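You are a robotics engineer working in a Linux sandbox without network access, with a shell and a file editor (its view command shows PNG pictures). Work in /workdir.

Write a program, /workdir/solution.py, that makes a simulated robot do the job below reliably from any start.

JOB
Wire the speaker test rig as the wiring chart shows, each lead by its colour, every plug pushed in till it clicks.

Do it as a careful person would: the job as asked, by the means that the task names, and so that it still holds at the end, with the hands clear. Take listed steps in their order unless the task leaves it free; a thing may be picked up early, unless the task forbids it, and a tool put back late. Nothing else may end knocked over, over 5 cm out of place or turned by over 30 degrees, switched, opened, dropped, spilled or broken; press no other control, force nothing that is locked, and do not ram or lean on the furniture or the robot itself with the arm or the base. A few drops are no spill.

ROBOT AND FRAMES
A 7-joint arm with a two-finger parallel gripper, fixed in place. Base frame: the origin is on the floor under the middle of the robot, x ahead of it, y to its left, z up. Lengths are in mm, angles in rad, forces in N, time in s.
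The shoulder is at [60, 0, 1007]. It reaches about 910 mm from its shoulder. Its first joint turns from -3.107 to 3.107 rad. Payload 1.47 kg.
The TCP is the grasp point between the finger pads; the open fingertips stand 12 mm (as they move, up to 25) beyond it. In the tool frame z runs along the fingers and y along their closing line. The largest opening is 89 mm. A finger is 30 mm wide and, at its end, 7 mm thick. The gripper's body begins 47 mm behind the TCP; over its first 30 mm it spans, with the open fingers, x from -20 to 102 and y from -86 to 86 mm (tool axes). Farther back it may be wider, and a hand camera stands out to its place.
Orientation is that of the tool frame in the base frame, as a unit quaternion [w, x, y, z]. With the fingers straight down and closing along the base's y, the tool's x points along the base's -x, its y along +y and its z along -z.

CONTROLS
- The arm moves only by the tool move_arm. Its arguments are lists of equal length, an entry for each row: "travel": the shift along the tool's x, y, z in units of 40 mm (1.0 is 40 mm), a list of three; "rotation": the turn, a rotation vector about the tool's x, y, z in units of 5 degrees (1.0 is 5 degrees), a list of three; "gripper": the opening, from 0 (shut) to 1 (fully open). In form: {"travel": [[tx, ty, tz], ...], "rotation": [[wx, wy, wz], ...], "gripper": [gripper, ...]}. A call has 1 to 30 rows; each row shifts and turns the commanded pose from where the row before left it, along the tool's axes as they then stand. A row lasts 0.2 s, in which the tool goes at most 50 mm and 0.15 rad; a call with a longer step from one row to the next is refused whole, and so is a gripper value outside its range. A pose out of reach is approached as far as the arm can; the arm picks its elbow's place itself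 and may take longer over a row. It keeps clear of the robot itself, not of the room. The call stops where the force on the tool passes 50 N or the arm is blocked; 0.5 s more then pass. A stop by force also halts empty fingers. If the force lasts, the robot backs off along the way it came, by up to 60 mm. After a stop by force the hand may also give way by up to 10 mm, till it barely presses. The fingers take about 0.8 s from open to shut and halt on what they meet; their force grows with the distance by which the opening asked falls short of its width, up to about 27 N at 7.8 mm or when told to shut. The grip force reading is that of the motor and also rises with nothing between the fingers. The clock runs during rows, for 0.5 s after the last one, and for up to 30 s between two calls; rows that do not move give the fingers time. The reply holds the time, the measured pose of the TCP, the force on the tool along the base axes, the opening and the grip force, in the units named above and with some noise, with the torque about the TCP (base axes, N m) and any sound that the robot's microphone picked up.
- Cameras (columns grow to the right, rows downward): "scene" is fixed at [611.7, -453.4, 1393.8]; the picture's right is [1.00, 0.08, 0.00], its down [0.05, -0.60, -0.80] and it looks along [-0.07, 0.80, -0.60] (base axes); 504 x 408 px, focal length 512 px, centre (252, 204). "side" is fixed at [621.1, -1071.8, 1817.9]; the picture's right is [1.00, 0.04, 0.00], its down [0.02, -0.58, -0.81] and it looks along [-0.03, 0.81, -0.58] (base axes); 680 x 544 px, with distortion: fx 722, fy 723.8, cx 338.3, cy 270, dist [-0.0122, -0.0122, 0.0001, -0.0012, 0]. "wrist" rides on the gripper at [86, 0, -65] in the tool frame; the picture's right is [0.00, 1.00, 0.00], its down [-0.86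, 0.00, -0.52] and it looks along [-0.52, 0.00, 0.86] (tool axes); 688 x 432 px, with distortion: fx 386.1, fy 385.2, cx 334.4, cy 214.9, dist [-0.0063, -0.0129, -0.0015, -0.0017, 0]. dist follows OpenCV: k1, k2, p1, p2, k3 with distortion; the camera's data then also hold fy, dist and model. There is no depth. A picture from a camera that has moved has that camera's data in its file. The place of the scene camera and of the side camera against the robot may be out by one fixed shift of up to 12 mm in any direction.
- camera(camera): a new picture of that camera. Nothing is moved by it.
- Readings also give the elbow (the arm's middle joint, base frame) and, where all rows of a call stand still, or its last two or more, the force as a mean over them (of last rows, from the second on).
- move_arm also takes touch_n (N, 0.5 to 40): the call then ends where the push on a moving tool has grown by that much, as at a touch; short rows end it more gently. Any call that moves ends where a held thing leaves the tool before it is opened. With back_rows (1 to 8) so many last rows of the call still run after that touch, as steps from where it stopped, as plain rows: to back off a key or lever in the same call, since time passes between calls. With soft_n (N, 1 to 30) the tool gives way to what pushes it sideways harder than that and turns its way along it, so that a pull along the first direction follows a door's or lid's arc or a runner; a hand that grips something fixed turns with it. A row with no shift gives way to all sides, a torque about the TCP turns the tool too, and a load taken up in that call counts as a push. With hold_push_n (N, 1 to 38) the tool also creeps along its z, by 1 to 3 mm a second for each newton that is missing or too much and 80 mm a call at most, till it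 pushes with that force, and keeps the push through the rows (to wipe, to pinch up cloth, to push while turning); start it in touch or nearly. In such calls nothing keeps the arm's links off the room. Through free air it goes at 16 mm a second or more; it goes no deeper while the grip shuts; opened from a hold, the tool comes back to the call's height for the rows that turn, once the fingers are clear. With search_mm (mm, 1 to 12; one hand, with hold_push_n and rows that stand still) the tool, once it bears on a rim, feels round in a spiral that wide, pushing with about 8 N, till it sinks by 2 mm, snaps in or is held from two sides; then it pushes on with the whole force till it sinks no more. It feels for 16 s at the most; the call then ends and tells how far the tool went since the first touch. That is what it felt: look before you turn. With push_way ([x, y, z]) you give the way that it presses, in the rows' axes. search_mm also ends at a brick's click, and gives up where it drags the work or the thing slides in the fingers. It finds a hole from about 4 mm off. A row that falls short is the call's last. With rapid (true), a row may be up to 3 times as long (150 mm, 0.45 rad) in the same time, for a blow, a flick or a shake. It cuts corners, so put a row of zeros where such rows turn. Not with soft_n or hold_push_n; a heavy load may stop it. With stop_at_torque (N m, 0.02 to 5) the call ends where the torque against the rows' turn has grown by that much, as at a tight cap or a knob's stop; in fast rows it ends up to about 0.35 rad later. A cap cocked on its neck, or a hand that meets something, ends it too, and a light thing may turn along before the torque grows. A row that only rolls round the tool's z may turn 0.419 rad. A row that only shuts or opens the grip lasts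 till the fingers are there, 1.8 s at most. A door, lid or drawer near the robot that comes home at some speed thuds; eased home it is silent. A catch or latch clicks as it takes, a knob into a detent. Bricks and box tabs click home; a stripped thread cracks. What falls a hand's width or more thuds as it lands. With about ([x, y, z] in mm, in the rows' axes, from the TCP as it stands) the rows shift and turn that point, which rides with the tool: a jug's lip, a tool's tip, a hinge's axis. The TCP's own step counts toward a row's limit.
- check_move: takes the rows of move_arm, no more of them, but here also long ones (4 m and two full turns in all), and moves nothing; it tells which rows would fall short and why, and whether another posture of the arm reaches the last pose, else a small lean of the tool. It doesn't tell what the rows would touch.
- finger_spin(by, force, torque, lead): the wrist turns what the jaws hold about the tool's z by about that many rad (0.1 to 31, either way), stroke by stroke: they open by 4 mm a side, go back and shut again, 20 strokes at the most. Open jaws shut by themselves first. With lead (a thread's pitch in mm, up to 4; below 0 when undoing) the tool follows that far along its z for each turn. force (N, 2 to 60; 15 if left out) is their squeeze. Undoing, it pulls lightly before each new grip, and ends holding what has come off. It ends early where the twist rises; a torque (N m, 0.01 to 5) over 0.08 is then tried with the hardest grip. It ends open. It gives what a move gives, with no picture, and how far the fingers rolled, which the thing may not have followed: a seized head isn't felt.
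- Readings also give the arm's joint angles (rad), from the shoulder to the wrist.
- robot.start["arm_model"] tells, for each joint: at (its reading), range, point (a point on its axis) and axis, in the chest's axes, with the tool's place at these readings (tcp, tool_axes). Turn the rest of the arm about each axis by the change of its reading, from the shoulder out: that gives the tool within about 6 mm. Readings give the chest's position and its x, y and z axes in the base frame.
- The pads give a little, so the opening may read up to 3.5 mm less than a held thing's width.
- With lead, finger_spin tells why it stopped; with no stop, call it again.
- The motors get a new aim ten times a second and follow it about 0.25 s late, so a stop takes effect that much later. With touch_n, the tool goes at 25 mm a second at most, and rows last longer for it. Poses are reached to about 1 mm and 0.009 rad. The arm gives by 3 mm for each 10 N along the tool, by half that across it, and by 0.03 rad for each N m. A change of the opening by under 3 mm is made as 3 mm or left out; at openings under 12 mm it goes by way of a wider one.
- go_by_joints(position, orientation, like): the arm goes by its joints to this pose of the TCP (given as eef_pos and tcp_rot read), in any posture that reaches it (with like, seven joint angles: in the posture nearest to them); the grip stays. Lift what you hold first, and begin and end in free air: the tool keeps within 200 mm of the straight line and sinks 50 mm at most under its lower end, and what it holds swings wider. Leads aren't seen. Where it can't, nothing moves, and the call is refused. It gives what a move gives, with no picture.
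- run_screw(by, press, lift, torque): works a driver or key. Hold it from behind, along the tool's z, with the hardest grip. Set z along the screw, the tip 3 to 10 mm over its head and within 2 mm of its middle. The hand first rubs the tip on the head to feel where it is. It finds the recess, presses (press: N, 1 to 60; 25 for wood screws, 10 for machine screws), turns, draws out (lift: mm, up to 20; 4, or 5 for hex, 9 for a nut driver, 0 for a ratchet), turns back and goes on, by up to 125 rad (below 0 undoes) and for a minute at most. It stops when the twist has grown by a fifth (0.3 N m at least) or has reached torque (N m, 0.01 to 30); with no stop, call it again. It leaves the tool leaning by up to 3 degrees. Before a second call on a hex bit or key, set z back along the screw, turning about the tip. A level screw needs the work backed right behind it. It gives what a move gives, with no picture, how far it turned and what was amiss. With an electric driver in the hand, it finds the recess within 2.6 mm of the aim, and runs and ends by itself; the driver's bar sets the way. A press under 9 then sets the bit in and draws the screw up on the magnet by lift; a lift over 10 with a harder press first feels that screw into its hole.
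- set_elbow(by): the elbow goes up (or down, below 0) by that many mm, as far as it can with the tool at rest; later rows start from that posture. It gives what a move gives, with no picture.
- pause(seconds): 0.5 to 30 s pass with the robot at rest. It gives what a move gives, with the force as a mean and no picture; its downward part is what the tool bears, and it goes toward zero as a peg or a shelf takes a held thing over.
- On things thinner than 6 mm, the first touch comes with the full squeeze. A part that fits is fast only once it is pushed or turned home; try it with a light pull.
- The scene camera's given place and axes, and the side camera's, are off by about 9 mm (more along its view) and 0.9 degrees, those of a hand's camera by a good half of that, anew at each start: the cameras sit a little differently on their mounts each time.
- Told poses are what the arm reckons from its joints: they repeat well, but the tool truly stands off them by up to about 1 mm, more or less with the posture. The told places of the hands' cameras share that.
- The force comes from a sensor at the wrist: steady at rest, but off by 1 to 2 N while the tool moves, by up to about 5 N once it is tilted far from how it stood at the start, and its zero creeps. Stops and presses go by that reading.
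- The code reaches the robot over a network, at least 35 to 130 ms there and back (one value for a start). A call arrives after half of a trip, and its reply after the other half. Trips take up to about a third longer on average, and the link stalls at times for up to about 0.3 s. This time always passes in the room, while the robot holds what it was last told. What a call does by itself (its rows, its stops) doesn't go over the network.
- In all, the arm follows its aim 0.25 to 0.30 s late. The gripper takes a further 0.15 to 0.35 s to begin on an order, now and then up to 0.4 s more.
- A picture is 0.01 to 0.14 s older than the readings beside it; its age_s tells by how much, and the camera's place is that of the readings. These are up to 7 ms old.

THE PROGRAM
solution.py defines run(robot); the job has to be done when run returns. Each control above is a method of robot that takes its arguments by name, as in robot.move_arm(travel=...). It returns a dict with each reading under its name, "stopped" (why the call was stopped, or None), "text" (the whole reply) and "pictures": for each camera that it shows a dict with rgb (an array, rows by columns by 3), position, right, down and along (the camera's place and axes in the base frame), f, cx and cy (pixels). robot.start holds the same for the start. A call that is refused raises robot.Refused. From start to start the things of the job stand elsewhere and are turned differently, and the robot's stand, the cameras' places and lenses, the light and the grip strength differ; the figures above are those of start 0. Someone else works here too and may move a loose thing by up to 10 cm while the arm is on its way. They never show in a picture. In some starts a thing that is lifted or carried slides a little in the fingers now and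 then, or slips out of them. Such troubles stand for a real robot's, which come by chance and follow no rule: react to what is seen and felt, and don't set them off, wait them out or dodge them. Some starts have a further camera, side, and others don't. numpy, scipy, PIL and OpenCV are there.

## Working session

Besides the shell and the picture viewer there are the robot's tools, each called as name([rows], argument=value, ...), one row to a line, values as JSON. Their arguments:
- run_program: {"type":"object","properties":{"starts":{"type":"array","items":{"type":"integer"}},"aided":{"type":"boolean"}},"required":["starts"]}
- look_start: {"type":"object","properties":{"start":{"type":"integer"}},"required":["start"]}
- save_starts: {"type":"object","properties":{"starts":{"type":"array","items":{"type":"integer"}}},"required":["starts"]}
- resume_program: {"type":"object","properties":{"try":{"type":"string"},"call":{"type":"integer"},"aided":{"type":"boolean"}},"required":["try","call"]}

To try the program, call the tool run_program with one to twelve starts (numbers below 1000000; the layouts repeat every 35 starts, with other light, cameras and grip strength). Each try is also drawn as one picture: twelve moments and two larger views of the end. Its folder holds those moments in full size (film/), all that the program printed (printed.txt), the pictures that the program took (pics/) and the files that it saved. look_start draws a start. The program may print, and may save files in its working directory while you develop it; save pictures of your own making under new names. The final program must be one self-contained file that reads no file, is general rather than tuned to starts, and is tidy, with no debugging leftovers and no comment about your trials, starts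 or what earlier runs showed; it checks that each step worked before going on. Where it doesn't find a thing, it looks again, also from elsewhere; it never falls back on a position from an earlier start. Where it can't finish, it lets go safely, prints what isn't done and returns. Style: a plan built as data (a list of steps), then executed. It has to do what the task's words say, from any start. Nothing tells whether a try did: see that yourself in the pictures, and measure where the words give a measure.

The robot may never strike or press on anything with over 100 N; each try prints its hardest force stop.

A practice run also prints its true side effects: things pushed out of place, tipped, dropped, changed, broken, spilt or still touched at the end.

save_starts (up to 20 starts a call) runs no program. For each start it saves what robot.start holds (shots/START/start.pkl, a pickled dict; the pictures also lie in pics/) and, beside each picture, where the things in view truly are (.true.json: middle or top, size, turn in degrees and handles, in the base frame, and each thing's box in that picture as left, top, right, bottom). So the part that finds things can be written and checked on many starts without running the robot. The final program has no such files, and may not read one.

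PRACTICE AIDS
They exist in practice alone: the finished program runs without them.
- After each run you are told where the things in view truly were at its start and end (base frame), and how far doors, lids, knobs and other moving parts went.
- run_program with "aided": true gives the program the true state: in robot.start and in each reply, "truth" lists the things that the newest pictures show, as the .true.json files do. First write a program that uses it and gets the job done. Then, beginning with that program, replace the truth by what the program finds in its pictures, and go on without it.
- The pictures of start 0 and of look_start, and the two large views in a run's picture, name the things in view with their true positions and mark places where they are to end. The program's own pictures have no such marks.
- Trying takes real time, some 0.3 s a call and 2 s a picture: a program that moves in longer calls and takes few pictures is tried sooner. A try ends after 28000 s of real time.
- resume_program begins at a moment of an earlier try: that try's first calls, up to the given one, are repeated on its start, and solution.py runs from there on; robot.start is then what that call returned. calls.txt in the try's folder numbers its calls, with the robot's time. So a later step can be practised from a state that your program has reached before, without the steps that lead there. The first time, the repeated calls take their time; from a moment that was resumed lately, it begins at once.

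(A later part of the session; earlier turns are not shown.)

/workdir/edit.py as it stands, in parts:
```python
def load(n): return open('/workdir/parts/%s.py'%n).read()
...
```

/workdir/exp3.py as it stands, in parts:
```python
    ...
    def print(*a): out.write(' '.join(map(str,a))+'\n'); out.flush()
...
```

```bash
cd /workdir; cat parts/p4_job*
```

```text
class Job:
    """The steps of the job, and what is known about the rig and the leads."""

    def __init__(self, robot):
        self.robot, self.arm = robot, Arm(robot)
        self.rig, self.mount, self.calibrated = None, np.zeros(6), False
        self.filled, self.home, self.last_seen = {}, set(), {}
        self.held, self.setbacks = None, 0

    def look(self):
        return View(self.robot.camera(camera="wrist")["pictures"]["wrist"], self.mount)

    def scene(self):
        return Scene(self.look(), self.rig, self.arm.fingers())

    def strain(self, poses, side):
        return max(self.arm.joints.solve(place, axes, side)[1] for place, axes in poses)

    def easiest(self, poses, easy=0.3):
        """Of poses that serve alike, the first that is easy, or else the least strained."""
        strains = []
        for pose in poses:
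            strains.append(self.strain([pose], self.arm.side))
            if strains[-1] < easy:
                break
        return poses[int(np.argmin(strains))]

    def rise(self, height):
        u, v, w = self.rig.local(self.arm.place)
        if w < height - 5:
            self.arm.move(self.rig.at(u, min(v, -45.0), height))

    def take_side(self, side):
        """Swing the elbow over. The hand makes a whole turn as it does, so this is done high up."""
        if side != self.arm.side:
            self.rise(110)
            poses = [self.rig.pose(-60, -110, 310, heading) for heading in (0, 25, -25, 50, -50)]
            self.arm.go(*self.easiest(poses))
            self.arm.side = side
            self.arm.go(*self.easiest(poses))

    def visit(self, poses):
        """Take the empty hand to the easiest of these poses, over the other side where this one is strained."""
        self.rise(110)
        other = -self.arm.side
        if self.strain([self.easiest(poses)], self.arm.side) > 0.8:
            if any(self.strain([pose], other) < 0.5 for pose in poses):
                self.take_side(other)
        self.arm.go(*self.easiest(poses))

    def find_rig(self):
        """Look round the table till the row of sockets shows."""
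        arm = self.arm
        for bearing, reach in ((28, 430), (45, 430), (10, 430), (28, 520), (28, 360), (62, 430), (-10, 430)):
            bearing, heading = np.radians(bearing), np.radians(bearing + 12)
            arm.go(direction(bearing) * 500 + UP * 1050, hand_axes(heading, np.radians(12)))
            arm.move(direction(bearing) * reach + UP * 1030, hand_axes(heading, np.radians(28)), opening=0, rest=1)
            self.rig = locate_rig(self.look())
            if self.rig:
                return
        raise Trouble("the rig was not found")

    def calibrate(self):
        """Look at the sockets from several sides, to measure the rig's frame and the camera's mount."""
        sightings = []
        for u, v, w, heading, tilt, roll in CALIBRATION_POSES:
            self.arm.go(*self.easiest([self.rig.pose(u, v + 1.5 * steeper, w, heading + more, tilt - steeper, roll)
                                       for more, steeper in ((0, 0), (0, 15), (20, 15), (40, 15))]))
            view = self.look()
            seen = {number: see_socket(view, self.rig, number) for number in range(len(SOCKETS))}
            seen = {number: pixel for number, pixel in seen.items() if pixel is not None}
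            if seen:
                sightings.append((view, list(seen), np.array(list(seen.values()))))
        if len(sightings) < 5:
            raise Trouble("too few sockets were seen")
        rig, mount, miss = calibrate(sightings, self.rig)
        if miss > 1.5:
            raise Trouble("the sockets do not fit the rig's layout")
        self.rig, self.mount, self.calibrated = rig, mount, True

    def loose(self, scene, colour):
        """The plugs of a colour in a picture that lie on the table and are in no socket."""
        def is_in(plug, socket):
            pixel = scene.view.pixels(plug.at(CONE_MIDDLE))
            cone = self.rig.sockets[socket] + CONE_MIDDLE * self.rig.ahead
            return np.linalg.norm(scene.view.on_plane(pixel, cone, UP)[0] - cone) < 9

        return [plug for plug in scene.plugs(colour) if not any(is_in(plug, socket) for socket in self.filled)]

    def survey(self, colour):
        """Look from above till the lead's loose plugs are found. Gives them by their side."""
        wanted = 2 - list(self.filled.values()).count(colour)
        near = self.last_seen.get(colour, 0.0) + 45 * np.sin(2.0 * self.setbacks)
        stations = [(np.clip(near, -260, 170), -115)]
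        stations += sorted(((u, v) for u in (-260, -60, 150) for v in (-80, -140)), key=lambda at: abs(at[0] - near))
        found = []
        for u, v in stations:
            self.visit([self.rig.pose(u, v - back, 200, heading, tilt)
                        for heading in (0, 20, -20, 40, -40) for back, tilt in ((0, -12), (35, 0))])
            scene = self.scene()
            for other in scene.maps:
                plugs = self.loose(scene, other)
                clear = [self.rig.local(plug.front)[0] for plug in plugs if plug.likeness > CLEARLY_SEEN]
                if clear:
                    self.last_seen[other] = np.mean(clear)
                if other == colour:
                    found = distinct(found + plugs)[:wanted]
            if len(found) == wanted and found[-1].likeness > CLEARLY_SEEN:
                break
        if not found:
            raise Trouble(f"no loose {colour} plug was found")
        return by_side(found)

    def grasp_pose(self, plug, lift=0.0, ahead=0.0):
        return plug.at(ahead - GRASP_BEHIND) + UP * (FINGER_BELOW - PLUG_RADIUS + lift), hand_axes(plug.heading, TILT)

    def hover(self, plug, skew):
        """Look again from close by, till the plug lies where it was last seen."""
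        for _ in range(3):
            self.arm.go(*self.grasp_pose(plug.turned(skew), 85))
            before = plug
            near = self.loose(self.scene(), plug.colour)
            plug = min(near, key=lambda other: np.linalg.norm(other.front - before.front), default=None)
            if plug is None or np.linalg.norm(plug.at(-15) - before.at(-15)) > 25 or plug.axis @ before.axis < 0.9:
                raise Trouble(f"the {before.colour} plug is no longer there")
            if np.linalg.norm(plug.front - before.front) < 8 and plug.axis @ before.axis > 0.993:
                break
        return plug

    def feel(self, plug, ahead):
        """Lower the open fingers on both sides of the plug till they touch. Gives how far above the table that is."""
        arm = self.arm
        arm.move(*self.grasp_pose(plug, 6, ahead), step=4, touch_n=4)
        if not arm.reply["stopped"]:
            arm.move(*self.grasp_pose(plug, -4, ahead), step=0.8, touch_n=2)
        arm.shift(UP * (0.4 + FINGER_ARC * (arm.reply["opening"] - GRASP_OPENING)))
        return self.rig.local(arm.place)[2] - FINGER_BELOW

    def comb(self, plug):
        """Come down at the pin and draw the fingers back along the plug, which clears the cables that cross it."""
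        arm = self.arm
        for ahead in (COMB_STROKE, COMB_STROKE / 2):
            if self.rig.clearance(*self.grasp_pose(plug, 0, ahead)) > 2:
                arm.shift(UP * 35, step=12)
                arm.move(*self.grasp_pose(plug, 40, ahead))
                if self.feel(plug, ahead) < 3:
                    arm.shift(UP * 0.4 - plug.axis * ahead, step=2.5, rest=1, touch_n=8)
                    return True
        return False

    def take(self, plug, goal):
        """Grip the plug by its flats, the fingertips just off the table, in a posture that also reaches the goal."""
        arm = self.arm
        cost, side, skew = self.plan_grasp(plug, [goal], 24)
        if cost == np.inf:
            raise Awkward(f"the {plug.colour} plug is out of reach", plug)
        self.take_side(side)
        arm.move(opening=GRASP_OPENING + 35 * abs(skew))
        plug = self.hover(plug, skew)
        arm.go(*self.grasp_pose(plug.turned(skew), 40))
        if self.feel(plug.turned(skew), 0.0) > 4.3 and not self.comb(plug.turned(skew)):
            raise Awkward(f"something lies across the {plug.colour} plug", plug)
        arm.move(opening=0, rest=1)
        if not 11.5 < arm.reply["opening"] < 16:
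            raise Trouble(f"the fingers did not close on the {plug.colour} plug's flats")
        self.held = gripped(plug.colour)

    def check_hold(self):
        if self.arm.reply["opening"] < 11:
            raise Trouble(f"the {self.held.colour} plug slipped out")

    def hanging_pose(self, u, clearance):
        """An easy pose in which the lead hangs free, its lower plug over u and so far off the table."""
        poses = []
        for tilt, heading in ((22, 0), (10, 0), (32, 0), (0, 0), (10, 15), (-12, 0), (0, 20), (-12, 20), (-12, 35),
                              (40, 0), (22, -20), (10, -30)):
            place, axes = self.rig.pose(u, -120, HANGING_HEIGHT + clearance + 0.65 * (tilt - 22), heading, tilt)
            poses.append((place + direction(self.rig.heading + np.radians(heading)) * (70 - 0.6 * tilt), axes))
        return self.easiest(poses)

    def carry(self, u, hold):
        """Lift the lead till it hangs, take it across, and lower it so that the held plug comes over u."""
        arm, rig = self.arm, self.rig
        self.rise(100)
        first, last = rig.local(arm.place)[0], u - 60 * hold
        for at in np.linspace(first, last, 2 + int(abs(last - first) / 250)):
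            arm.glide(*self.hanging_pose(at, 28))
            self.check_hold()
        arm.glide(*self.hanging_pose(last, -25))
        arm.glide(*self.easiest([rig.pose(u, -80, 100, heading, 22) for heading in (0, 15, -15, 30)]))
        self.check_hold()

    def check_landing(self, land, hold):
        """See that the free plug has come to lie beside the held one, where it can be gripped later."""
        rig, colour = self.rig, self.held.colour
        self.arm.go(*self.easiest([rig.pose(land, -80, 110, heading, 5) for heading in (0, 15, -15, 30)]))
        for plug in self.loose(self.scene(), colour):
            u, v, _ = rig.local(plug.front)
            if 45 < (land - u) * hold < 170 and v < -50 and plug.axis @ rig.ahead > 0.35:
                return
        raise Awkward(f"the {colour} lead has not unfolded")

    def lay_down(self):
        arm = self.arm
        u, v, w = self.rig.local(arm.place)
        arm.move(self.rig.at(u, min(v - 15, -90), 45), step=12)
        arm.shift(UP * (FINGER_BELOW + 0.5 - 45), step=1.5, touch_n=3)
        self.let_go()

    def let_go(self):
        arm = self.arm
        arm.move(opening=GRASP_OPENING, rest=1)
        self.held = None
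        if self.rig.local(arm.place)[1] > -36:
            arm.reach(arm.place - self.rig.ahead * 10, arm.axes, step=10)
        arm.shift(UP * 30, step=15)

    def in_hand(self):
        return Plug(self.arm.place + self.arm.axes @ self.held.front, self.arm.axes @ self.held.axis, self.held.colour)

    def socket_pose(self, mouth, depth, lift=0.0):
        """The tool's pose that holds the plug in line with a socket, its tip so deep in."""
        axes = hand_axes(self.rig.heading, np.arctan2(self.held.axis[2], -self.held.axis[0]))
        return mouth + self.rig.ahead * depth + UP * lift - axes @ self.held.at(PIN_LENGTH), axes

    def see_held(self, socket):
        """Measure the plug in the fingers and the socket's mouth in one picture."""
        arm, rig, view = self.arm, self.rig, self.look()
        angles = np.linspace(0, 2 * np.pi, 24)[:, None]
        face = view.sample(view.rgb, rig.sockets[socket] + 6.5 * (np.cos(angles) * UP + np.sin(angles) * rig.right))
        self.held = gripped(self.held.colour)
        plug = fit_held(view, self.in_hand(), np.median(face, axis=0))
        if plug.likeness < 0.1:
            raise Trouble(f"the {plug.colour} plug does not show between the fingers")
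        if abs(np.arctan2(*(plug.axis @ arm.axes * [-1, 1, 1])[[2, 0]]) - TILT) > np.radians(13):
            raise Trouble(f"the {plug.colour} plug is askew in the fingers")
        self.held = Plug((plug.front - arm.place) @ arm.axes, plug.axis @ arm.axes, plug.colour)
        pixel = see_socket(view, rig, socket, 4.0)
        return rig.sockets[socket] if pixel is None else view.on_plane(pixel, rig.origin, rig.ahead)[0]

    def line_up(self, socket):
        """Hold the plug just short of the socket. Gives the place of the socket's mouth."""
        arm, mouth = self.arm, self.rig.sockets[socket]
        self.rise(100)
        arm.go(*self.socket_pose(mouth, -24, 45))
        for _ in range(3):
            place, axes = self.socket_pose(mouth, -24, -3)
            if np.linalg.norm(place - arm.place) < 3.5:
                break
            arm.move(place, axes, rest=2)
            self.check_hold()
            mouth = self.see_held(socket)
        return mouth

    def depth(self):
        """How far the held plug's tip is past the fronts of the boxes."""
        return self.rig.local(self.in_hand().at(PIN_LENGTH))[1]

    def enter(self, mouth):
        """Bring the pin into the socket, trying round the expected place where it meets the front."""
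        arm, rig = self.arm, self.rig
        for up, right in ENTRY_TRIES:
            arm.reach(*self.socket_pose(mouth + up * UP + right * rig.right, -6), step=8)
            self.check_hold()
            rest = arm.force()
            arm.shift(rig.ahead * 18, step=1.0, rest=2, touch_n=7)
            if self.depth() > 8:
                return rest
            arm.shift(-rig.ahead * 5, step=5)
        raise Trouble("the pin did not enter the socket")

    def push_home(self, rest, last=-FINGER_AHEAD, limit=30.0, stride=4.0):
        """Push on in short steps, giving way to the sides, till the click, the last v or the limit of force."""
        arm, rig, clicks = self.arm, self.rig, self.arm.clicks
        for _ in range(30):
            aside, push, down = (arm.force() - rest) @ rig.axes * [1, -1, 1]
            room = last - rig.local(arm.place)[1]
            if arm.clicks > clicks or push > limit or room < 0.3:
                break
            give = np.clip(0.15 * np.array([aside, 0.0, down]), -0.8, 0.8)
            step = np.clip(min(room / 2, (limit + 10 - push) / 5), 1.5, stride)
            arm.shift(rig.axes @ give + rig.ahead * step, step=2.0, rest=2)
        reached = rig.local(arm.place)[1]
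        arm.shift(-rig.ahead * max(0.0, 0.12 * (push - 3)), rest=2)
        return arm.clicks > clicks, reached

    def push_from_behind(self, mouth):
        """Fork the fingers round the cone and push on the back of the body. Gives how far the plug still sticks out."""
        arm, rig = self.arm, self.rig
        seated = mouth + rig.ahead * (BODY[0][0] - FINGER_AHEAD) + UP * (FINGER_CORNER_BELOW - 0.5)
        for back in (12, 22, 32):
            arm.move(opening=GRASP_OPENING, rest=1)
            arm.reach(seated - rig.ahead * back, hand_axes(rig.heading, TILT), step=6)
            arm.move(opening=FORK_OPENING, rest=2)
            if arm.reply["opening"] < FORK_OPENING + 2:
                break
        end = rig.local(seated)[1]
        clicked, reached = self.push_home(arm.force(), end + 5, 42, 2.2)
        if not clicked and reached > end + 4:
            raise Trouble("the plug is not in its socket")
        return 0.0 if clicked else max(0.0, end - reached)

    def push_by_flats(self, mouth, out):
        """Grip a plug that sticks out so far anew, which sets it straight, and push again."""
        arm, rig = self.arm, self.rig
        arm.move(opening=GRASP_OPENING, rest=1)
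        arm.reach(mouth - rig.ahead * (out + GRASP_BEHIND + 2) + UP * (FINGER_BELOW - PLUG_RADIUS), arm.axes, step=6)
        rest = arm.force()
        arm.move(opening=0, rest=2)
        return self.push_home(rest)[0]

    def press_in(self, mouth):
        """Get a plug home that sits part of the way in a tight socket."""
        for _ in range(3):
            out = self.push_from_behind(mouth)
            if out == 0 or self.push_by_flats(mouth, out):
                return
        raise Trouble("the plug did not click")

    def insert(self, socket):
        """Put the held plug into a socket, push it till it clicks and let go."""
        mouth = self.line_up(socket)
        rest = self.enter(mouth)
        self.filled[socket], self.last_seen[self.held.colour], self.held = self.held.colour, SOCKET_U[socket], None
        clicked, _ = self.push_home(rest)
        if not clicked:
            self.press_in(mouth)
        self.home.add(socket)
        self.let_go()

    def plan_grasp(self, plug, goals, most):
        """The best grasp: its cost, the elbow's side and the angle by which the closing fingers turn the plug."""
        skews = [skew for skew in np.radians(sorted(range(-most, most + 1, 8), key=abs))
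                 if min(self.rig.clearance(*self.grasp_pose(plug.turned(skew), lift)) for lift in (0, 40, 85)) > 3]
        options = [(np.inf, 0, 0)]
        for side in (self.arm.side, -self.arm.side):
            for skew in skews:
                strain = self.strain([self.grasp_pose(plug.turned(skew), lift) for lift in (0, 85)] + goals, side)
                options.append((strain + 3 * abs(skew) + 0.4 * (side != self.arm.side), side, skew))
                if strain < 0.4:
                    break
            if min(options)[0] < 0.6:
                break
        return min(options)

    def pinch(self, point, axis):
        """Close the fingers on a piece of a lead that runs this way, at whatever angle they get to it.

        Gives the heading along the piece that the fingers now lie along, or None where they caught nothing.
        """
        arm = self.arm
        for way in (axis, -axis):
            piece = Plug(point + 20 * way, way)
            cost, side, skew = self.plan_grasp(piece, [], 56)
            if cost < np.inf:
                self.rise(110)
                self.take_side(side)
                arm.go(*self.grasp_pose(piece.turned(skew), 85))
                arm.move(*self.grasp_pose(piece.turned(skew), 40), opening=GRASP_OPENING + 35 * abs(skew))
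                if self.feel(piece.turned(skew), 0.0) < 15:
                    arm.move(opening=0, rest=1)
                    if 2 < arm.reply["opening"] < 17:
                        return piece.heading
                self.let_go()
                break
        return None

    def draw_out(self, plug):
        """Pinch an awkward plug, or else its cable, and draw it to where it can be gripped."""
        arm, rig = self.arm, self.rig
        spine = np.r_[plug.at(np.arange(-5.0, CONE[0][0], -CABLE_STEP)), plug.cable]
        for number in range(3, len(spine) - 2, 4):
            u, v, _ = rig.local(spine[number])
            if v > -75 and any(abs(u - SOCKET_U[socket]) < 45 for socket in self.filled):
                continue
            along = self.pinch(rig.at(u, v, PLUG_RADIUS), unit((spine[number - 2] - spine[number + 2]) * [1, 1, 0]))
            if along is not None:
                u = np.clip(rig.local(spine[min(number + 10, len(spine) - 1)])[0], -290, 190)
                headings = sorted(range(-80, 81, 20), key=lambda to: -np.cos(np.radians(to) + plug.heading - along))
                poses = [rig.pose(u, -120 - 2.5 * number, 42, heading, 22) for heading in headings]
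                arm.shift(UP * 7)
                arm.move(*self.easiest(poses, 1.0), step=8, touch_n=8)
                arm.shift(-UP * 12, step=3, touch_n=3)
                self.let_go()
                break

    def move_lead(self, plug, hold, middle):
        """Lift a lead by this plug and lay it down anew."""
        u = middle + 48 * hold
        self.take(plug, self.rig.pose(u, -100, 30, 0, 22))
        self.carry(u, hold)
        self.lay_down()
        self.last_seen[plug.colour] = middle

    def clear_away(self, colour, hold, middle):
        """Move a lead that lies too far to the right, or under another one on the side by which it is to be lifted."""
        side = 0
        for _ in range(3 - self.setbacks):
            plugs = self.survey(colour)
            tips = self.rig.local([plug.at(PIN_LENGTH) for plug in plugs.values()])[:, 0]
            cable = self.rig.local(np.concatenate([plug.cable for plug in plugs.values()]))[:, 0]
            if tips.mean() < middle + 45 and max(*tips, *cable) < middle + 105 and plugs[hold].burden == FREE:
                break
            side = -side or (-hold if plugs[hold].burden == PINNED else hold)
            self.move_lead(plugs[side], side, middle)

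    def plug_first(self, colour, socket, hold, land):
        """Put a lead's first plug in. A lead that lies awkwardly is first laid down anew by its other plug."""
        if socket in self.filled or self.setbacks > 2:
            return self.plug_in(colour, socket)
        try:
            self.take(self.survey(colour)[hold], self.rig.pose(SOCKET_U[socket], -30, 56, 0, 22))
            self.carry(land, hold)
            self.check_landing(land, hold)
        except Awkward as awkward:
            if self.held:
                self.carry(land - 62 * hold, hold)
                self.lay_down()
                self.last_seen[colour] = land - 110 * hold
            self.move_lead(self.survey(colour)[-hold], -hold, land - 110 * hold)
            raise Trouble(awkward) from None
        self.insert(socket)

    def plug_in(self, colour, socket):
        """Take a loose plug of this colour straight to its socket."""
        if socket in self.filled:
            return self.inspect(colour, socket)
        plug = self.survey(colour)[RIGHT if self.setbacks % 2 else LEFT]
        self.take(plug, self.rig.pose(SOCKET_U[socket], -30, 56, 0, 22))
        self.insert(socket)

    def inspect(self, colour, socket):
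        """See that a plug is home in its socket, and put that right where it isn't."""
        for aside, heading in ((0, 0), (-45, -15), (45, 15)):
            self.visit([self.rig.pose(SOCKET_U[socket] + aside, -75, 190, heading + more) for more in (0, 15, -15, 30)])
            scene = self.scene()
            out = scene.sticks_out(socket, colour)
            if out is not None:
                break
            if socket not in self.filled or see_socket(scene.view, self.rig, socket, 4.0) is not None:
                self.filled.pop(socket, None)
                self.home.discard(socket)
                return self.plug_in(colour, socket)
        else:
            raise Trouble(f"the plug in {SOCKETS[socket]} can't be seen")
        self.filled[socket] = colour
        if out > 5 or socket not in self.home:
            self.home.discard(socket)
            self.arm.go(*self.rig.pose(SOCKET_U[socket], -65 - max(out, 0), 100, 0, 22))
            self.press_in(self.rig.sockets[socket])
            self.home.add(socket)
            self.let_go()

    def free_hand(self):
        """Put down what the fingers still hold, open them and draw back."""
        if self.held and self.arm.reply["opening"] > 2:
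            self.lay_down()
        elif self.calibrated:
            self.let_go()

    def attempt(self, step, details):
        """Carry out one step of the plan, anew where it goes wrong. Tells whether it worked."""
        trouble = None
        for setbacks in range(ATTEMPTS):
            self.setbacks = setbacks
            try:
                if isinstance(trouble, Awkward):
                    self.draw_out(trouble.plug)
                step(self, *details)
                return True
            except (Trouble, self.robot.Refused) as error:
                trouble = error
                print(f"{step.__name__}: {trouble}")
                self.free_hand()
        return False

    def report(self):
        """Take the hand clear and tell what is done."""
        if self.calibrated:
            self.rise(150)
        for socket, colour in CHART.items():
            if socket not in self.home:
                print(f"Not done: the {colour} lead is not home in {SOCKETS[socket]}.")
        if len(self.home) == len(CHART):
            print("All eight plugs are in as the chart shows.")


# LEFT or RIGHT is the plug by which a lead is lifted; the number is the u over which it is lowered.
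PLAN = [
    (Job.find_rig,),
    (Job.calibrate,),
    (Job.clear_away, "white", RIGHT, -295),
    (Job.clear_away, "red", LEFT, -30),
    (Job.plug_first, "blue", HIGH, LEFT, -30),
    (Job.plug_in, "blue", TREBLE),
    (Job.plug_first, "red", LOW, LEFT, 70),
    (Job.plug_in, "red", BASS),
    (Job.plug_first, "yellow", CROSSOVER_IN, RIGHT, -10),
    (Job.plug_in, "yellow", AMPLIFIER_OUT),
    (Job.plug_first, "white", AMPLIFIER_IN, RIGHT, -110),
    (Job.plug_in, "white", GENERATOR),
    *((Job.inspect, colour, socket) for socket, colour in CHART.items()),
]


def run(robot):
    job = Job(robot)
    for step, *details in PLAN:
        if not job.attempt(step, details) and not job.calibrated:
            break
    job.report()
```

```bash
cd /workdir; cat parts/p1_base.py; cat t18.py; cat parts/dev.py
```

```text
"""Wire the speaker test rig as its chart shows.

The hand camera is calibrated on the rig's sockets. Each plug is then found, taken by its flats, measured
in the hand and pushed into its socket till it clicks. A lead is lifted by its first plug till it hangs,
and is lowered so that its second plug comes to lie free in front of the boxes.

Rig frame: u runs along the row of boxes to the right, v into their fronts, w up from the table.
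Plug frame: s runs along the plug from the front of its body towards the tip. Lengths are in mm.
"""
import cv2
import numpy as np
from scipy import ndimage
from scipy.optimize import least_squares
from scipy.spatial.transform import Rotation

UP = np.array([0.0, 0.0, 1.0])
LEFT, RIGHT = -1, 1
FREE, LINKED, PINNED = range(3)
ATTEMPTS = 8

# The wiring chart.
SOCKETS = ["tone generator OUT", "amplifier IN", "amplifier OUT", "crossover IN", "crossover HIGH",
           "crossover LOW", "treble speaker IN", "bass speaker IN"]
GENERATOR, AMPLIFIER_IN, AMPLIFIER_OUT, CROSSOVER_IN, HIGH, LOW, TREBLE, BASS = range(len(SOCKETS))
CHART = {GENERATOR: "white", AMPLIFIER_IN: "white", AMPLIFIER_OUT: "yellow", CROSSOVER_IN: "yellow",
         HIGH: "blue", LOW: "red", TREBLE: "blue", BASS: "red"}

# The rig's build, in its own frame. A box is (left, right, top), a pose (u, v, w, heading, tilt, roll).
SOCKET_U = np.array([-211.4, -140.4, -98.4, -41.0, 0.0, 41.0, 104.5, 196.4])
SOCKET_HEIGHT = 33.0
SOCKET_RADIUS = 3.9
BOXES = [(-248.0, 68.0, 97.0), (68.0, 140.0, 138.0), (140.0, 254.0, 192.0)]
TABLE_RIGHT, TABLE_FRONT = 262.0, -238.0
CALIBRATION_POSES = [(0, -130, 220, 0, 20, 0), (-130, -110, 150, -15, 20, 0), (-100, -70, 100, 0, 25, 20),
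                     (-100, -50, 150, 10, -5, -15), (0, -60, 100, 0, 22, 0), (30, -70, 130, 0, 30, -25),
                     (120, -80, 100, 0, 22, 0), (170, -110, 140, 40, 20, 0), (60, -110, 200, 0, 0, 20),
                     (0, -120, 120, 0, 35, 0)]

# A lead. The parts of its plugs are given as (s, radius) of their rings.
PLUG_RADIUS = 7.0
PIN_LENGTH = 30.0
PIN = [(0.0, 3.1), (29.0, 3.1), (PIN_LENGTH, 2.2)]
BODY = [(-30.0, 6.3), (-29.3, PLUG_RADIUS), (-0.7, PLUG_RADIUS), (0.0, 6.3)]
CONE = [(-40.0, 2.9), (-30.0, 4.2)]
CONE_MIDDLE = -35.0
CABLE_STEP = 5.0
HANGING_HEIGHT = 311.0
CLEARLY_SEEN = 0.75

# The robot. The hand's and a finger's outlines are in the tool's frame.
FULL_OPENING = 89.0
ELBOW_SWIVEL = np.radians(38)
MAST = np.array([-91.0, 167.0])
BEFORE_MAST = 2.0
HAND_SLICES = [((-15, 15), 20, 24), ((-20, 20), 55, -25), ((-20, 102), 80, -47), ((-45, 115), 80, -80),
               ((-55, 55), 55, -150)]
HAND = np.array([(x, y * half_width, z) for xs, half_width, z in HAND_SLICES
                 for x in np.linspace(*xs, 4) for y in np.linspace(-1, 1, 7)])
FINGER = np.array([(x, y, z) for x in (-15, 15) for y, z in ((-1, 26), (8, 26), (-1, -10), (17, -10))], float)

# The grasp: the hand's tilt, where the TCP is on the plug, and how far the tilted fingers stand out from it.
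TILT = np.radians(22)
GRASP_BEHIND = 26.5
FINGER_AHEAD = 23.2
FINGER_BELOW = 28.4
FINGER_CORNER_BELOW = 17.2
FINGER_ARC = 0.05
GRASP_OPENING = 24.0
FORK_OPENING = 9.0
COMB_STROKE = 28.0
ENTRY_TRIES = [(0.0, 0.0)] + [(2.8 * np.cos(angle), 2.8 * np.sin(angle)) for angle in np.arange(6) * np.pi / 3]


class Trouble(Exception):
    """A step did not work."""


class Awkward(Trouble):
    """A plug can't be gripped as it lies."""

    def __init__(self, message, plug=None):
        super().__init__(message)
        self.plug = plug


def unit(vector):
    return vector / np.linalg.norm(vector, axis=-1, keepdims=True)


def turn(rotation_vector):
    return Rotation.from_rotvec(rotation_vector).as_matrix()


def turn_between(a, b):
    """The rotation vector, in a's axes, that takes orientation a to b."""
    return Rotation.from_matrix(a.T @ b).as_rotvec()


def direction(heading):
    return np.stack([np.cos(heading), np.sin(heading), np.zeros_like(heading)], axis=-1)


def hand_axes(heading, tilt, roll=0.0):
    """The tool pointing down, its fingers tilted ahead along the heading, the camera behind them."""
    ahead = direction(heading)
    z = ahead * np.sin(tilt) - UP * np.cos(tilt)
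    y = np.cross(UP, ahead)
    return turn(ahead * roll) @ np.column_stack([np.cross(y, z), y, z])


class Joints:
    """The arm's model: where joint angles put the tool, and which angles give a pose."""

    def __init__(self, start):
        model = start["arm_model"]
        self.chest = np.array(start["chest position"], float)
        self.frame = np.array(start["chest axes"], float).T
        self.at, self.limits = np.array(model["at"]), np.array(model["range"])
        self.points, self.spindles = np.array(model["point"]), unit(np.array(model["axis"]))
        self.tcp, self.tool_axes = np.array(model["tcp"]), np.array(model["tool_axes"]).T

    def forward(self, angles):
        """The tool's place and axes, and a point on each joint's axis."""
        axes, shift, pivots = self.frame, self.chest, []
        for point, spin in zip(self.points, turn(self.spindles * (angles - self.at)[:, None])):
            pivots.append(axes @ point + shift)
            axes, shift = axes @ spin, axes @ (point - spin @ point) + shift
        return axes @ self.tcp + shift, axes @ self.tool_axes, pivots

    def strain(self, angles, pivots, side):
        """What speaks against a posture: joints near their ends, a straight wrist, the elbow near the mast."""
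        line = unit(pivots[4] - pivots[1])
        left, upper_arm = unit(np.cross(UP, line)), pivots[3] - pivots[1]
        swivel = np.arctan2(upper_arm @ left, upper_arm @ np.cross(line, left))
        room = np.minimum(angles - self.limits[:, 0], self.limits[:, 1] - angles)
        to_mast = min(np.linalg.norm((pivots[1] + share * upper_arm)[:2] - MAST) for share in (0.7, 0.85, 1.0))
        return np.r_[0.3 * (swivel - ELBOW_SWIVEL * side), 3 * np.maximum(0, 0.4 - room),
                     max(0, 0.5 - angles[5]), max(0, 135 - to_mast) / 20, 2 * max(0, 0.35 - angles[1])]

    def solve(self, place, axes, side):
        """The easiest posture for this pose with the elbow out to the left (1) or right (-1), and its strain."""
        def misses(angles):
            tcp, tool_axes, pivots = self.forward(angles)
            return np.r_[(tcp - place) / 5, 40 * turn_between(tool_axes, axes), self.strain(angles, pivots, side)]

        bearing = np.arctan2(*(place - self.points[0] - self.chest)[1::-1])
        seed = np.array([bearing + 0.7 * side, 0.75, -side, 2.0, 1.2 * side, 0.7, 2.2 * side])
        low, high = self.limits[:, 0] + 0.03, np.r_[BEFORE_MAST, self.limits[1:, 1] - 0.03]
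        fit = least_squares(misses, np.clip(seed, low + 0.1, high - 0.1), bounds=(low, high), max_nfev=60, ftol=1e-4)
        reached = np.abs(fit.fun[:6]).max() < 0.5 and fit.x[6] * side > -0.5
        return fit.x, np.linalg.norm(fit.fun) if reached else np.inf

    def route(self, first, last):
        """Sets of angles that lead from the first to the last, with the tool on a straight line."""
        ends = self.forward(first)[0], self.forward(last)[0]
        hops = max(1, int(np.ceil(np.abs(last - first).max() / 0.7)))
        route = []
        for share in np.arange(1, hops + 1) / hops:
            even, place = first + share * (last - first), ends[0] + share * (ends[1] - ends[0])
            route.append(least_squares(lambda angles: np.r_[(self.forward(angles)[0] - place) / 20, angles - even],
                                       even, max_nfev=10).x)
        return route


class Arm:
    """Moves the tool to poses given in the base frame, and keeps the latest readings."""

    def __init__(self, robot):
        self.robot = robot
        self.joints = Joints(robot.start)
        self.side, self.clicks = 1, 0
        self.note(robot.start)
        self.grip = min(1.0, robot.start["opening"] / FULL_OPENING)

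    def note(self, reply):
        w, x, y, z = reply["tcp_rot"]
        self.reply = reply
        self.clicks += "snap" in reply.get("heard", "")
        self.place = np.array(reply["eef_pos"], float)
        self.axes = Rotation.from_quat([x, y, z, w]).as_matrix()
        self.angles = np.array(reply["joint angles"], float)

    def move(self, place=None, axes=None, opening=None, step=30.0, rest=0, smooth=False, **options):
        """A straight move in rows of about step mm, then so many rows at rest."""
        shift = np.zeros(3) if place is None else place - self.place
        spin = np.zeros(3) if axes is None else turn_between(self.axes, axes)
        if opening is not None:
            self.grip = opening / FULL_OPENING
        count = int(np.clip(np.ceil(max(np.linalg.norm(shift) / step, np.linalg.norm(spin) / 0.09)), 1, 30 - rest))
        done = (1 - np.cos(np.linspace(0, np.pi, count + 1))) / 2 if smooth else np.linspace(0, 1, count + 1)
        shares = np.r_[np.diff(done), np.zeros(rest)]
        travel = [((self.axes @ turn(spin * so_far)).T @ shift * share / 40.0).tolist()
                  for so_far, share in zip(np.r_[done, np.ones(rest)], shares)]
        rotation = (shares[:, None] * spin / np.radians(5.0)).tolist()
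        self.note(self.robot.move_arm(travel=travel, rotation=rotation, gripper=[self.grip] * len(shares), **options))

    def reach(self, place, axes, **options):
        """Move and come to rest, then make up for what the arm has missed, as it does after a hard push."""
        for _ in range(3):
            self.move(place, axes, rest=2, **options)
            if np.linalg.norm(place - self.place) < 0.7:
                break

    def shift(self, by, **options):
        self.move(self.place + by, **options)

    def fingers(self):
        """The corners of each finger."""
        corners = FINGER + [0.0, self.reply["opening"] / 2, 0.0]
        return [self.place + corners * [1, side, 1] @ self.axes.T for side in (LEFT, RIGHT)]

    def force(self):
        return np.array(self.reply.get("mean force", self.reply["wrist_force"]), float)

    def hop(self, place, axes, angles):
        """One move by the joints. Tells whether the arm took it."""
        x, y, z, w = Rotation.from_matrix(axes).as_quat().tolist()
        try:
            self.note(self.robot.go_by_joints(position=place.tolist(), orientation=[w, x, y, z], like=angles.tolist()))
        except self.robot.Refused:
            return False
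        if self.reply["stopped"]:
            raise Trouble(f"the arm was stopped on its way: {self.reply['stopped']}")
        return True

    def go(self, place, axes):
        """Go through free air by the joints, in short hops along the straight line, to an easy posture.

        A pose that this side's postures don't reach is approached straight, lest the arm swing round to another one.
        """
        goal, strain = self.joints.solve(place, axes, self.side)
        for _ in range(2):
            for angles in self.joints.route(self.angles, goal)[:-1]:
                self.hop(*self.joints.forward(angles)[:2], angles)
            if strain == np.inf or not self.hop(place, axes, goal):
                self.move(place, axes)
            if np.linalg.norm(self.place - place) < 30:
                return
        raise Trouble("the arm did not get to its place")

    def glide(self, place, axes):
        """Go so softly that a hanging lead does not swing. Where the arm is cramped it goes by its joints."""
        if max(self.joints.solve(*pose, self.side)[1] for pose in ((self.place, self.axes), (place, axes))) < 0.4:
            self.move(place, axes, step=min(12.0, np.linalg.norm(place - self.place) / 14 + 0.1), smooth=True)
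        self.go(place, axes)
import sys,pickle,glob,numpy as np,cv2
from final import *
np.set_printoptions(suppress=True,precision=2,linewidth=200)
T=[]
for a in sys.argv[1:]:
    run,call=a.split(':')
    l=[l for l in pickle.load(open('runs/%s/log.pkl'%run,'rb')) if l['tag']=='look' and l['call']==int(call)][0]
    rig=Rig(*l['rig']); view=View(l['pic'],l['mount']); k=np.argmin(np.abs(SOCKET_U-rig.local(l['place'])[0]))
    angles = np.linspace(0, 2 * np.pi, 24)[:, None]
    face = view.sample(view.rgb, rig.sockets[k] + 6.5 * (np.cos(angles) * UP + np.sin(angles) * rig.right))
    g=gripped(l['held'][2]); e=Plug(l['place']+l['axes']@g.front,l['axes']@g.axis,g.colour)
    p=fit_held(view,e,np.median(face,axis=0))
    print(a,(p.at(-30)-e.at(-30))@rig.axes,np.degrees(np.arcsin(p.axis[2])-np.arcsin(e.axis[2])).round(1),round(p.likeness,2))
    im=np.ascontiguousarray(np.asarray(l['pic']['rgb'])[...,::-1]); im=np.clip(im*(200./np.percentile(im[250:,280:400],97)),0,255).astype(np.uint8); S=4
    im=cv2.resize(im,None,fx=S,fy=S,interpolation=cv2.INTER_CUBIC)
    for part in(BODY,CONE,PIN): cv2.polylines(im,[np.round((p.outline(view,part)+.5)*S-.5).astype(np.int32)],True,(0,255,0),1)
    c=(view.pixels(e.at(-15))*S).astype(int); T.append(im[c[1]-200:c[1]+260,c[0]-150:c[0]+150][::-1,::-1])
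cv2.imwrite('tmp/a.png',np.hstack(T))

import pickle,sys,time as _time,traceback
LOG=[]; OUT=open('log.txt','w')
np.set_printoptions(suppress=True,linewidth=220,precision=1)
def say(*a): OUT.write(' '.join(map(str,a))+'\n'); OUT.flush()
def keep(**k): LOG.append(k)
def dump(): pickle.dump(LOG,open('log.pkl','wb'))
_Job,_Arm,_run=Job,Arm,run
JOB=[None]; WHY=['']
def wrap(a): return (a+np.pi)%(2*np.pi)-np.pi
def tplug(t):
    y,p=np.radians(t['yaw']+90),np.radians(t.get('tilt',90)); ax=direction(y)*np.sin(p)-UP*np.cos(p)
    return Plug(np.array(t['centre'])+5*ax,ax,t['name'].split()[0])
def show(rig,p): return '(%.0f,%.0f,%.0f h%.0f p%.0f)'%(*rig.local(p.front),np.degrees(wrap(p.heading-rig.heading)),np.degrees(np.arcsin(p.axis[2])))
class Arm(_Arm):
    calls=0
    def note(self,reply):
        r=_Arm.note(self,reply); j=JOB[0]; Arm.calls+=1
        who=[f.name for f in traceback.extract_stack()[:-1] if f.name not in('move','shift','hop','note','wrapped','reach')][-1]
        short=reply.get('out of reach, approached as far as the arm can')
        if j and j.rig:
            if short or (reply.get('heard') and (who,reply['heard'])!=('push_home','snap')) or (reply.get('stopped') and who not in('feel','lay_down')): say('   !',who,'call',Arm.calls-1,j.rig.local(self.place),(reply.get('stopped') or '')[:60].replace('the force on the tool changed by as much as','touch'),short or '',reply.get('heard') or '')
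            keep(tag='move',who=who,call=Arm.calls-1,at=j.rig.local(self.place),force=self.force()@j.rig.axes,opening=reply['opening'],angles=self.angles,heard=reply.get('heard'),stopped=reply.get('stopped'))
        return r
    def hop(self,*a):
        ok=_Arm.hop(self,*a)
        if not ok: Arm.calls+=1; say('   ! hop refused',a[0],a[2],'from',self.angles,WHY[0][:200])
        return ok
    def go(self,*a,**k):
        s=self.joints.solve(*a,self.side)[1]
        if s>1.6: say('   ! strained %.1f'%s,self.side,JOB[0].rig and JOB[0].rig.local(a[0]),[f.name for f in traceback.extract_stack()[-4:-1]])
        try: _Arm.go(self,*a,**k)
        finally:
            if np.linalg.norm(self.place-a[0])>5: say('   ! go failed',a[0],self.place,self.angles,self.side,[f.name for f in traceback.extract_stack()[-4:-1]])
class Job(_Job):
    def __init__(self,robot): _Job.__init__(self,robot); JOB[0]=self; self.truth=[]
    def look(self):
        rep=self.robot.camera(camera='wrist'); Arm.calls+=1; pic=rep['pictures']['wrist']
        self.truth=[tplug(t) for t in rep.get('truth') or [] if t['name'].endswith(' plug')]
        who=[f.name for f in traceback.extract_stack()[:-1] if f.name not in('wrapped','scene')][-1]
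        keep(tag='look',who=who,call=Arm.calls-1,pic=pic,place=self.arm.place,axes=self.arm.axes,opening=self.arm.reply['opening'],truth=rep.get('truth'),mount=self.mount,rig=self.rig and (self.rig.origin,self.rig.heading),filled=dict(self.filled),held=self.held and (self.held.front,self.held.axis,self.held.colour))
        return View(pic,self.mount)
def trace(name,after=None):
    f=getattr(Job,name)
    def wrapped(self,*a,**k):
        if not after: say(name,*[x for x in a if isinstance(x,(int,str))],'call',Arm.calls-1,'t',self.arm.reply['time'])
        try: r=f(self,*a,**k)
        except Trouble as t: say('  TROUBLE in',name,t); raise
        if after: after(self,r,*a)
        return r
    wrapped.__name__=name; setattr(Job,name,wrapped)
def run(robot):
    g=robot.go_by_joints
    def gj(**k):
        try: return g(**k)
        except robot.Refused as e: WHY[0]=str(e); raise
    try: robot.go_by_joints=gj
    except Exception: pass
    try: _run(robot)
    finally:
        say('end; filled',JOB[0].filled,'calls',Arm.calls); dump()
```

```bash
cd /workdir; ls runs/031_start2148 | head; grep -n -i "askew\|held" runs/031_start2148/log.txt | cut -c1-220 | head -90
```

```text
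calls.txt
film
film.png
log.pkl
log.txt
moves.pkl
pics
printed.txt
solution.py
17:  held tip-nom [ 1.   2.7 -2.8] p-0 sock [-0.1 -0.  -0.1]
18:  held tip-nom [ 0.8  2.5 -2.9] p0 sock [-0.   0.  -0.1]
23:  TROUBLE in see_held the blue plug is askew in the fingers
24:  TROUBLE in plug_in the blue plug is askew in the fingers
29:  TROUBLE in see_held the blue plug is askew in the fingers
30:  TROUBLE in plug_in the blue plug is askew in the fingers
35:  TROUBLE in see_held the blue plug is askew in the fingers
36:  TROUBLE in plug_in the blue plug is askew in the fingers
41:  TROUBLE in see_held the blue plug is askew in the fingers
42:  TROUBLE in plug_in the blue plug is askew in the fingers
47:  TROUBLE in see_held the blue plug is askew in the fingers
48:  TROUBLE in plug_in the blue plug is askew in the fingers
53:  TROUBLE in see_held the blue plug is askew in the fingers
54:  TROUBLE in plug_in the blue plug is askew in the fingers
59:  TROUBLE in see_held the blue plug is askew in the fingers
60:  TROUBLE in plug_in the blue plug is askew in the fingers
65:  TROUBLE in see_held the blue plug is askew in the fingers
66:  TROUBLE in plug_in the blue plug is askew in the fingers
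72:  TROUBLE in see_held the red plug is askew in the fingers
73:  TROUBLE in plug_first the red plug is askew in the fingers
79:  TROUBLE in see_held the red plug is askew in the fingers
80:  TROUBLE in plug_first the red plug is askew in the fingers
86:  TROUBLE in see_held the red plug is askew in the fingers
87:  TROUBLE in plug_first the red plug is askew in the fingers
93:  held tip-nom [ 0.5  0.6 -2.3] p1 sock [ 0.  -0.   0.1]
98:  TROUBLE in see_held the red plug is askew in the fingers
99:  TROUBLE in plug_in the red plug is askew in the fingers
104:  held tip-nom [ 0.6  3.1 -3.2] p-0 sock [ 0.2 -0.  -0.3]
105:  held tip-nom [ 0.8  1.8 -3.1] p-0 sock [ 0.3 -0.  -0.1]
111:  held tip-nom [ 0.4  2.6 -3. ] p-0 sock [-0.1  0.  -0.1]
112:  held tip-nom [ 0.6  2.  -2.5] p-0 sock [-0.1 -0.   0.1]
117:  held tip-nom [ 0.6  2.  -2.9] p0 sock [-0.3  0.   0.1]
118:  held tip-nom [ 1.3  0.9 -2.7] p0 sock [ 0.1 -0.   0. ]
124:  held tip-nom [ 0.3 -0.9 -8.8] p10 sock [-0.2  0.  -0.2]
125:  held tip-nom [-1.8 -0.1  2.3] p-1 sock [-0.1  0.  -0. ]
126:  held tip-nom [ 0.4 -1.1 -8.6] p10 sock [-0.   0.  -0.1]
131:  held tip-nom [ 1.2  0.7 -1.6] p-0 sock [ 0. -0.  0.]
143:  held tip-nom [ 0.9  0.6 -2.8] p-0 sock [ 0.2 -0.   0.1]
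144:  held tip-nom [ 0.4  1.1 -3.2] p-0 sock [-0.  -0.  -0.2]
```

```bash
cd /workdir; sed -n 1,60p runs/031_start2148/log.txt | cut -c1-200; python3 - <<'E'
import pickle
L=pickle.load(open('runs/031_start2148/log.pkl','rb'))
print([(l['call'],l['held'][2]) for l in L if l['tag']=='look' and l['who']=='see_held'])
E
```

```text
  sightings [8, 6, 4, 6, 4, 5, 4, 5, 7, 6] miss 0.13
calibrated [630.  183.6 739.2] 45.0 [-0.9  0.8  0.4 -2.7 -0.9  4.6]
clear_away white 1 -295 call 31 t 36.7
  found (42,-68,7 h-9 p0)1.00 n28 FREE2 (81,-68,7 h-4 p0)0.94 n28 | true
move_lead 1 -295 call 34 t 40.2
  took at [ 79.7 -94.6  29.8] 14.1 27.7 side 1
  found (-354,-98,7 h43 p0)1.00 n28 (-262,-67,7 h30 p0)1.00 n28 | true
clear_away red -1 -30 call 63 t 97.1
  found (-30,-96,7 h75 p0)0.90 n28 (-17,-45,7 h76 p0)0.87 n28 | true
move_lead -1 -30 call 66 t 101.2
  took at [  -3.8 -102.8   29.6] 14.1 27.3 side 1
  found (-77,-64,7 h-4 p0)0.95 n28 (28,-82,7 h-31 p0)1.00 n28 | true
plug_first blue 4 -1 -30 call 93 t 149.2
  found (146,-104,7 h15 p0)1.00 n19 (198,-90,7 h15 p0)0.87 n23 | true
  took at [ 151.8 -130.1   29.5] 14.1 27.7 side 1
  landed (71,-96,7 h-42 p0)0.99
  held tip-nom [ 1.   2.7 -2.8] p-0 sock [-0.1 -0.  -0.1]
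  held tip-nom [ 0.8  2.5 -2.9] p0 sock [-0.   0.  -0.1]
  pushed True [ -0.9 -24.8  56. ] gave [-0.2 -0.8] [7, 6, 10, 17, 22, 24, 20, 19, 19, 15]
plug_in blue 6 call 138 t 223.1
  found (93,-76,7 h-38 p0)1.00 n28 (93,-76,7 h-38 p0)1.00 n28 | true
  took at [ 77.  -97.2  29.7] 14.1 27.5 side 1
  TROUBLE in see_held the blue plug is askew in the fingers
  TROUBLE in plug_in the blue plug is askew in the fingers
free_hand call 156 t 245.3
plug_in blue 6 call 160 t 251.8
  found (117,-70,7 h-37 p0)0.99 n28 (117,-70,7 h-37 p0)0.99 n28 | true
  took at [ 99.8 -92.1  29.5] 13.5 27.6 side 1
  TROUBLE in see_held the blue plug is askew in the fingers
  TROUBLE in plug_in the blue plug is askew in the fingers
free_hand call 178 t 273.6
plug_in blue 6 call 182 t 280.6
  found (119,-70,7 h-38 p0)0.96 n28 (119,-70,7 h-38 p0)0.96 n28 | true
  took at [101.8 -90.9  29.6] 14.1 27.9 side 1
  TROUBLE in see_held the blue plug is askew in the fingers
  TROUBLE in plug_in the blue plug is askew in the fingers
free_hand call 199 t 301.6
plug_in blue 6 call 203 t 308.5
  found (117,-70,7 h-36 p0)0.98 n28 (117,-70,7 h-36 p0)0.98 n28 | true
  took at [100.  -92.   29.7] 14.1 27.7 side 1
  TROUBLE in see_held the blue plug is askew in the fingers
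  TROUBLE in plug_in the blue plug is askew in the fingers
free_hand call 220 t 329.8
plug_in blue 6 call 224 t 336.7
  found (118,-71,7 h-37 p0)0.98 n28 (118,-71,7 h-37 p0)0.98 n28 | true
  took at [100.6 -91.6  29.7] 13.5 28.2 side 1
  TROUBLE in see_held the blue plug is askew in the fingers
  TROUBLE in plug_in the blue plug is askew in the fingers
free_hand call 241 t 358.3
plug_in blue 6 call 245 t 365.2
  found (117,-70,7 h-35 p0)1.00 n28 (117,-70,7 h-35 p0)1.00 n28 | true
  took at [101.2 -91.1  29.6] 14.1 27.7 side 1
  TROUBLE in see_held the blue plug is askew in the fingers
  TROUBLE in plug_in the blue plug is askew in the fingers
free_hand call 262 t 386.4
plug_in blue 6 call 266 t 393.1
  found (116,-70,7 h-34 p0)0.99 n28 (116,-70,7 h-34 p0)0.99 n28 | true
  took at [100.  -92.3  29.9] 13.5 28.1 side 1
  TROUBLE in see_held the blue plug is askew in the fingers
  TROUBLE in plug_in the blue plug is askew in the fingers
[(119, 'blue'), (121, 'blue'), (156, 'blue'), (178, 'blue'), (199, 'blue'), (220, 'blue'), (241, 'blue'), (262, 'blue'), (283, 'blue'), (304, 'blue'), (335, 'red'), (366, 'red'), (397, 'red'), (418, 'red'), (454, 'red'), (474, 'red'), (476, 'red'), (516, 'yellow'), (518, 'yellow'), (550, 'yellow'), (552, 'yellow'), (598, 'white'), (600, 'white'), (602, 'white'), (636, 'white'), (682, 'blue'), (684, 'blue')]
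```

```bash
cd /workdir; python3 t18.py 031_start2148:119 031_start2148:156 031_start2148:178 031_start2148:335 031_start2148:598 031_start2148:682
```

```text
031_start2148:119 [ 0.71  2.75 -2.95] 0.1 0.29
031_start2148:156 [0.49 2.75 8.95] -22.9 0.28
031_start2148:178 [0.4  1.36 9.15] -22.2 0.28
031_start2148:335 [0.3  0.63 1.65] 23.0 0.29
031_start2148:598 [ 0.7  -0.02  1.75] -10.1 0.35
031_start2148:682 [ 1.    0.62 -2.8 ] 0.0 0.27
```

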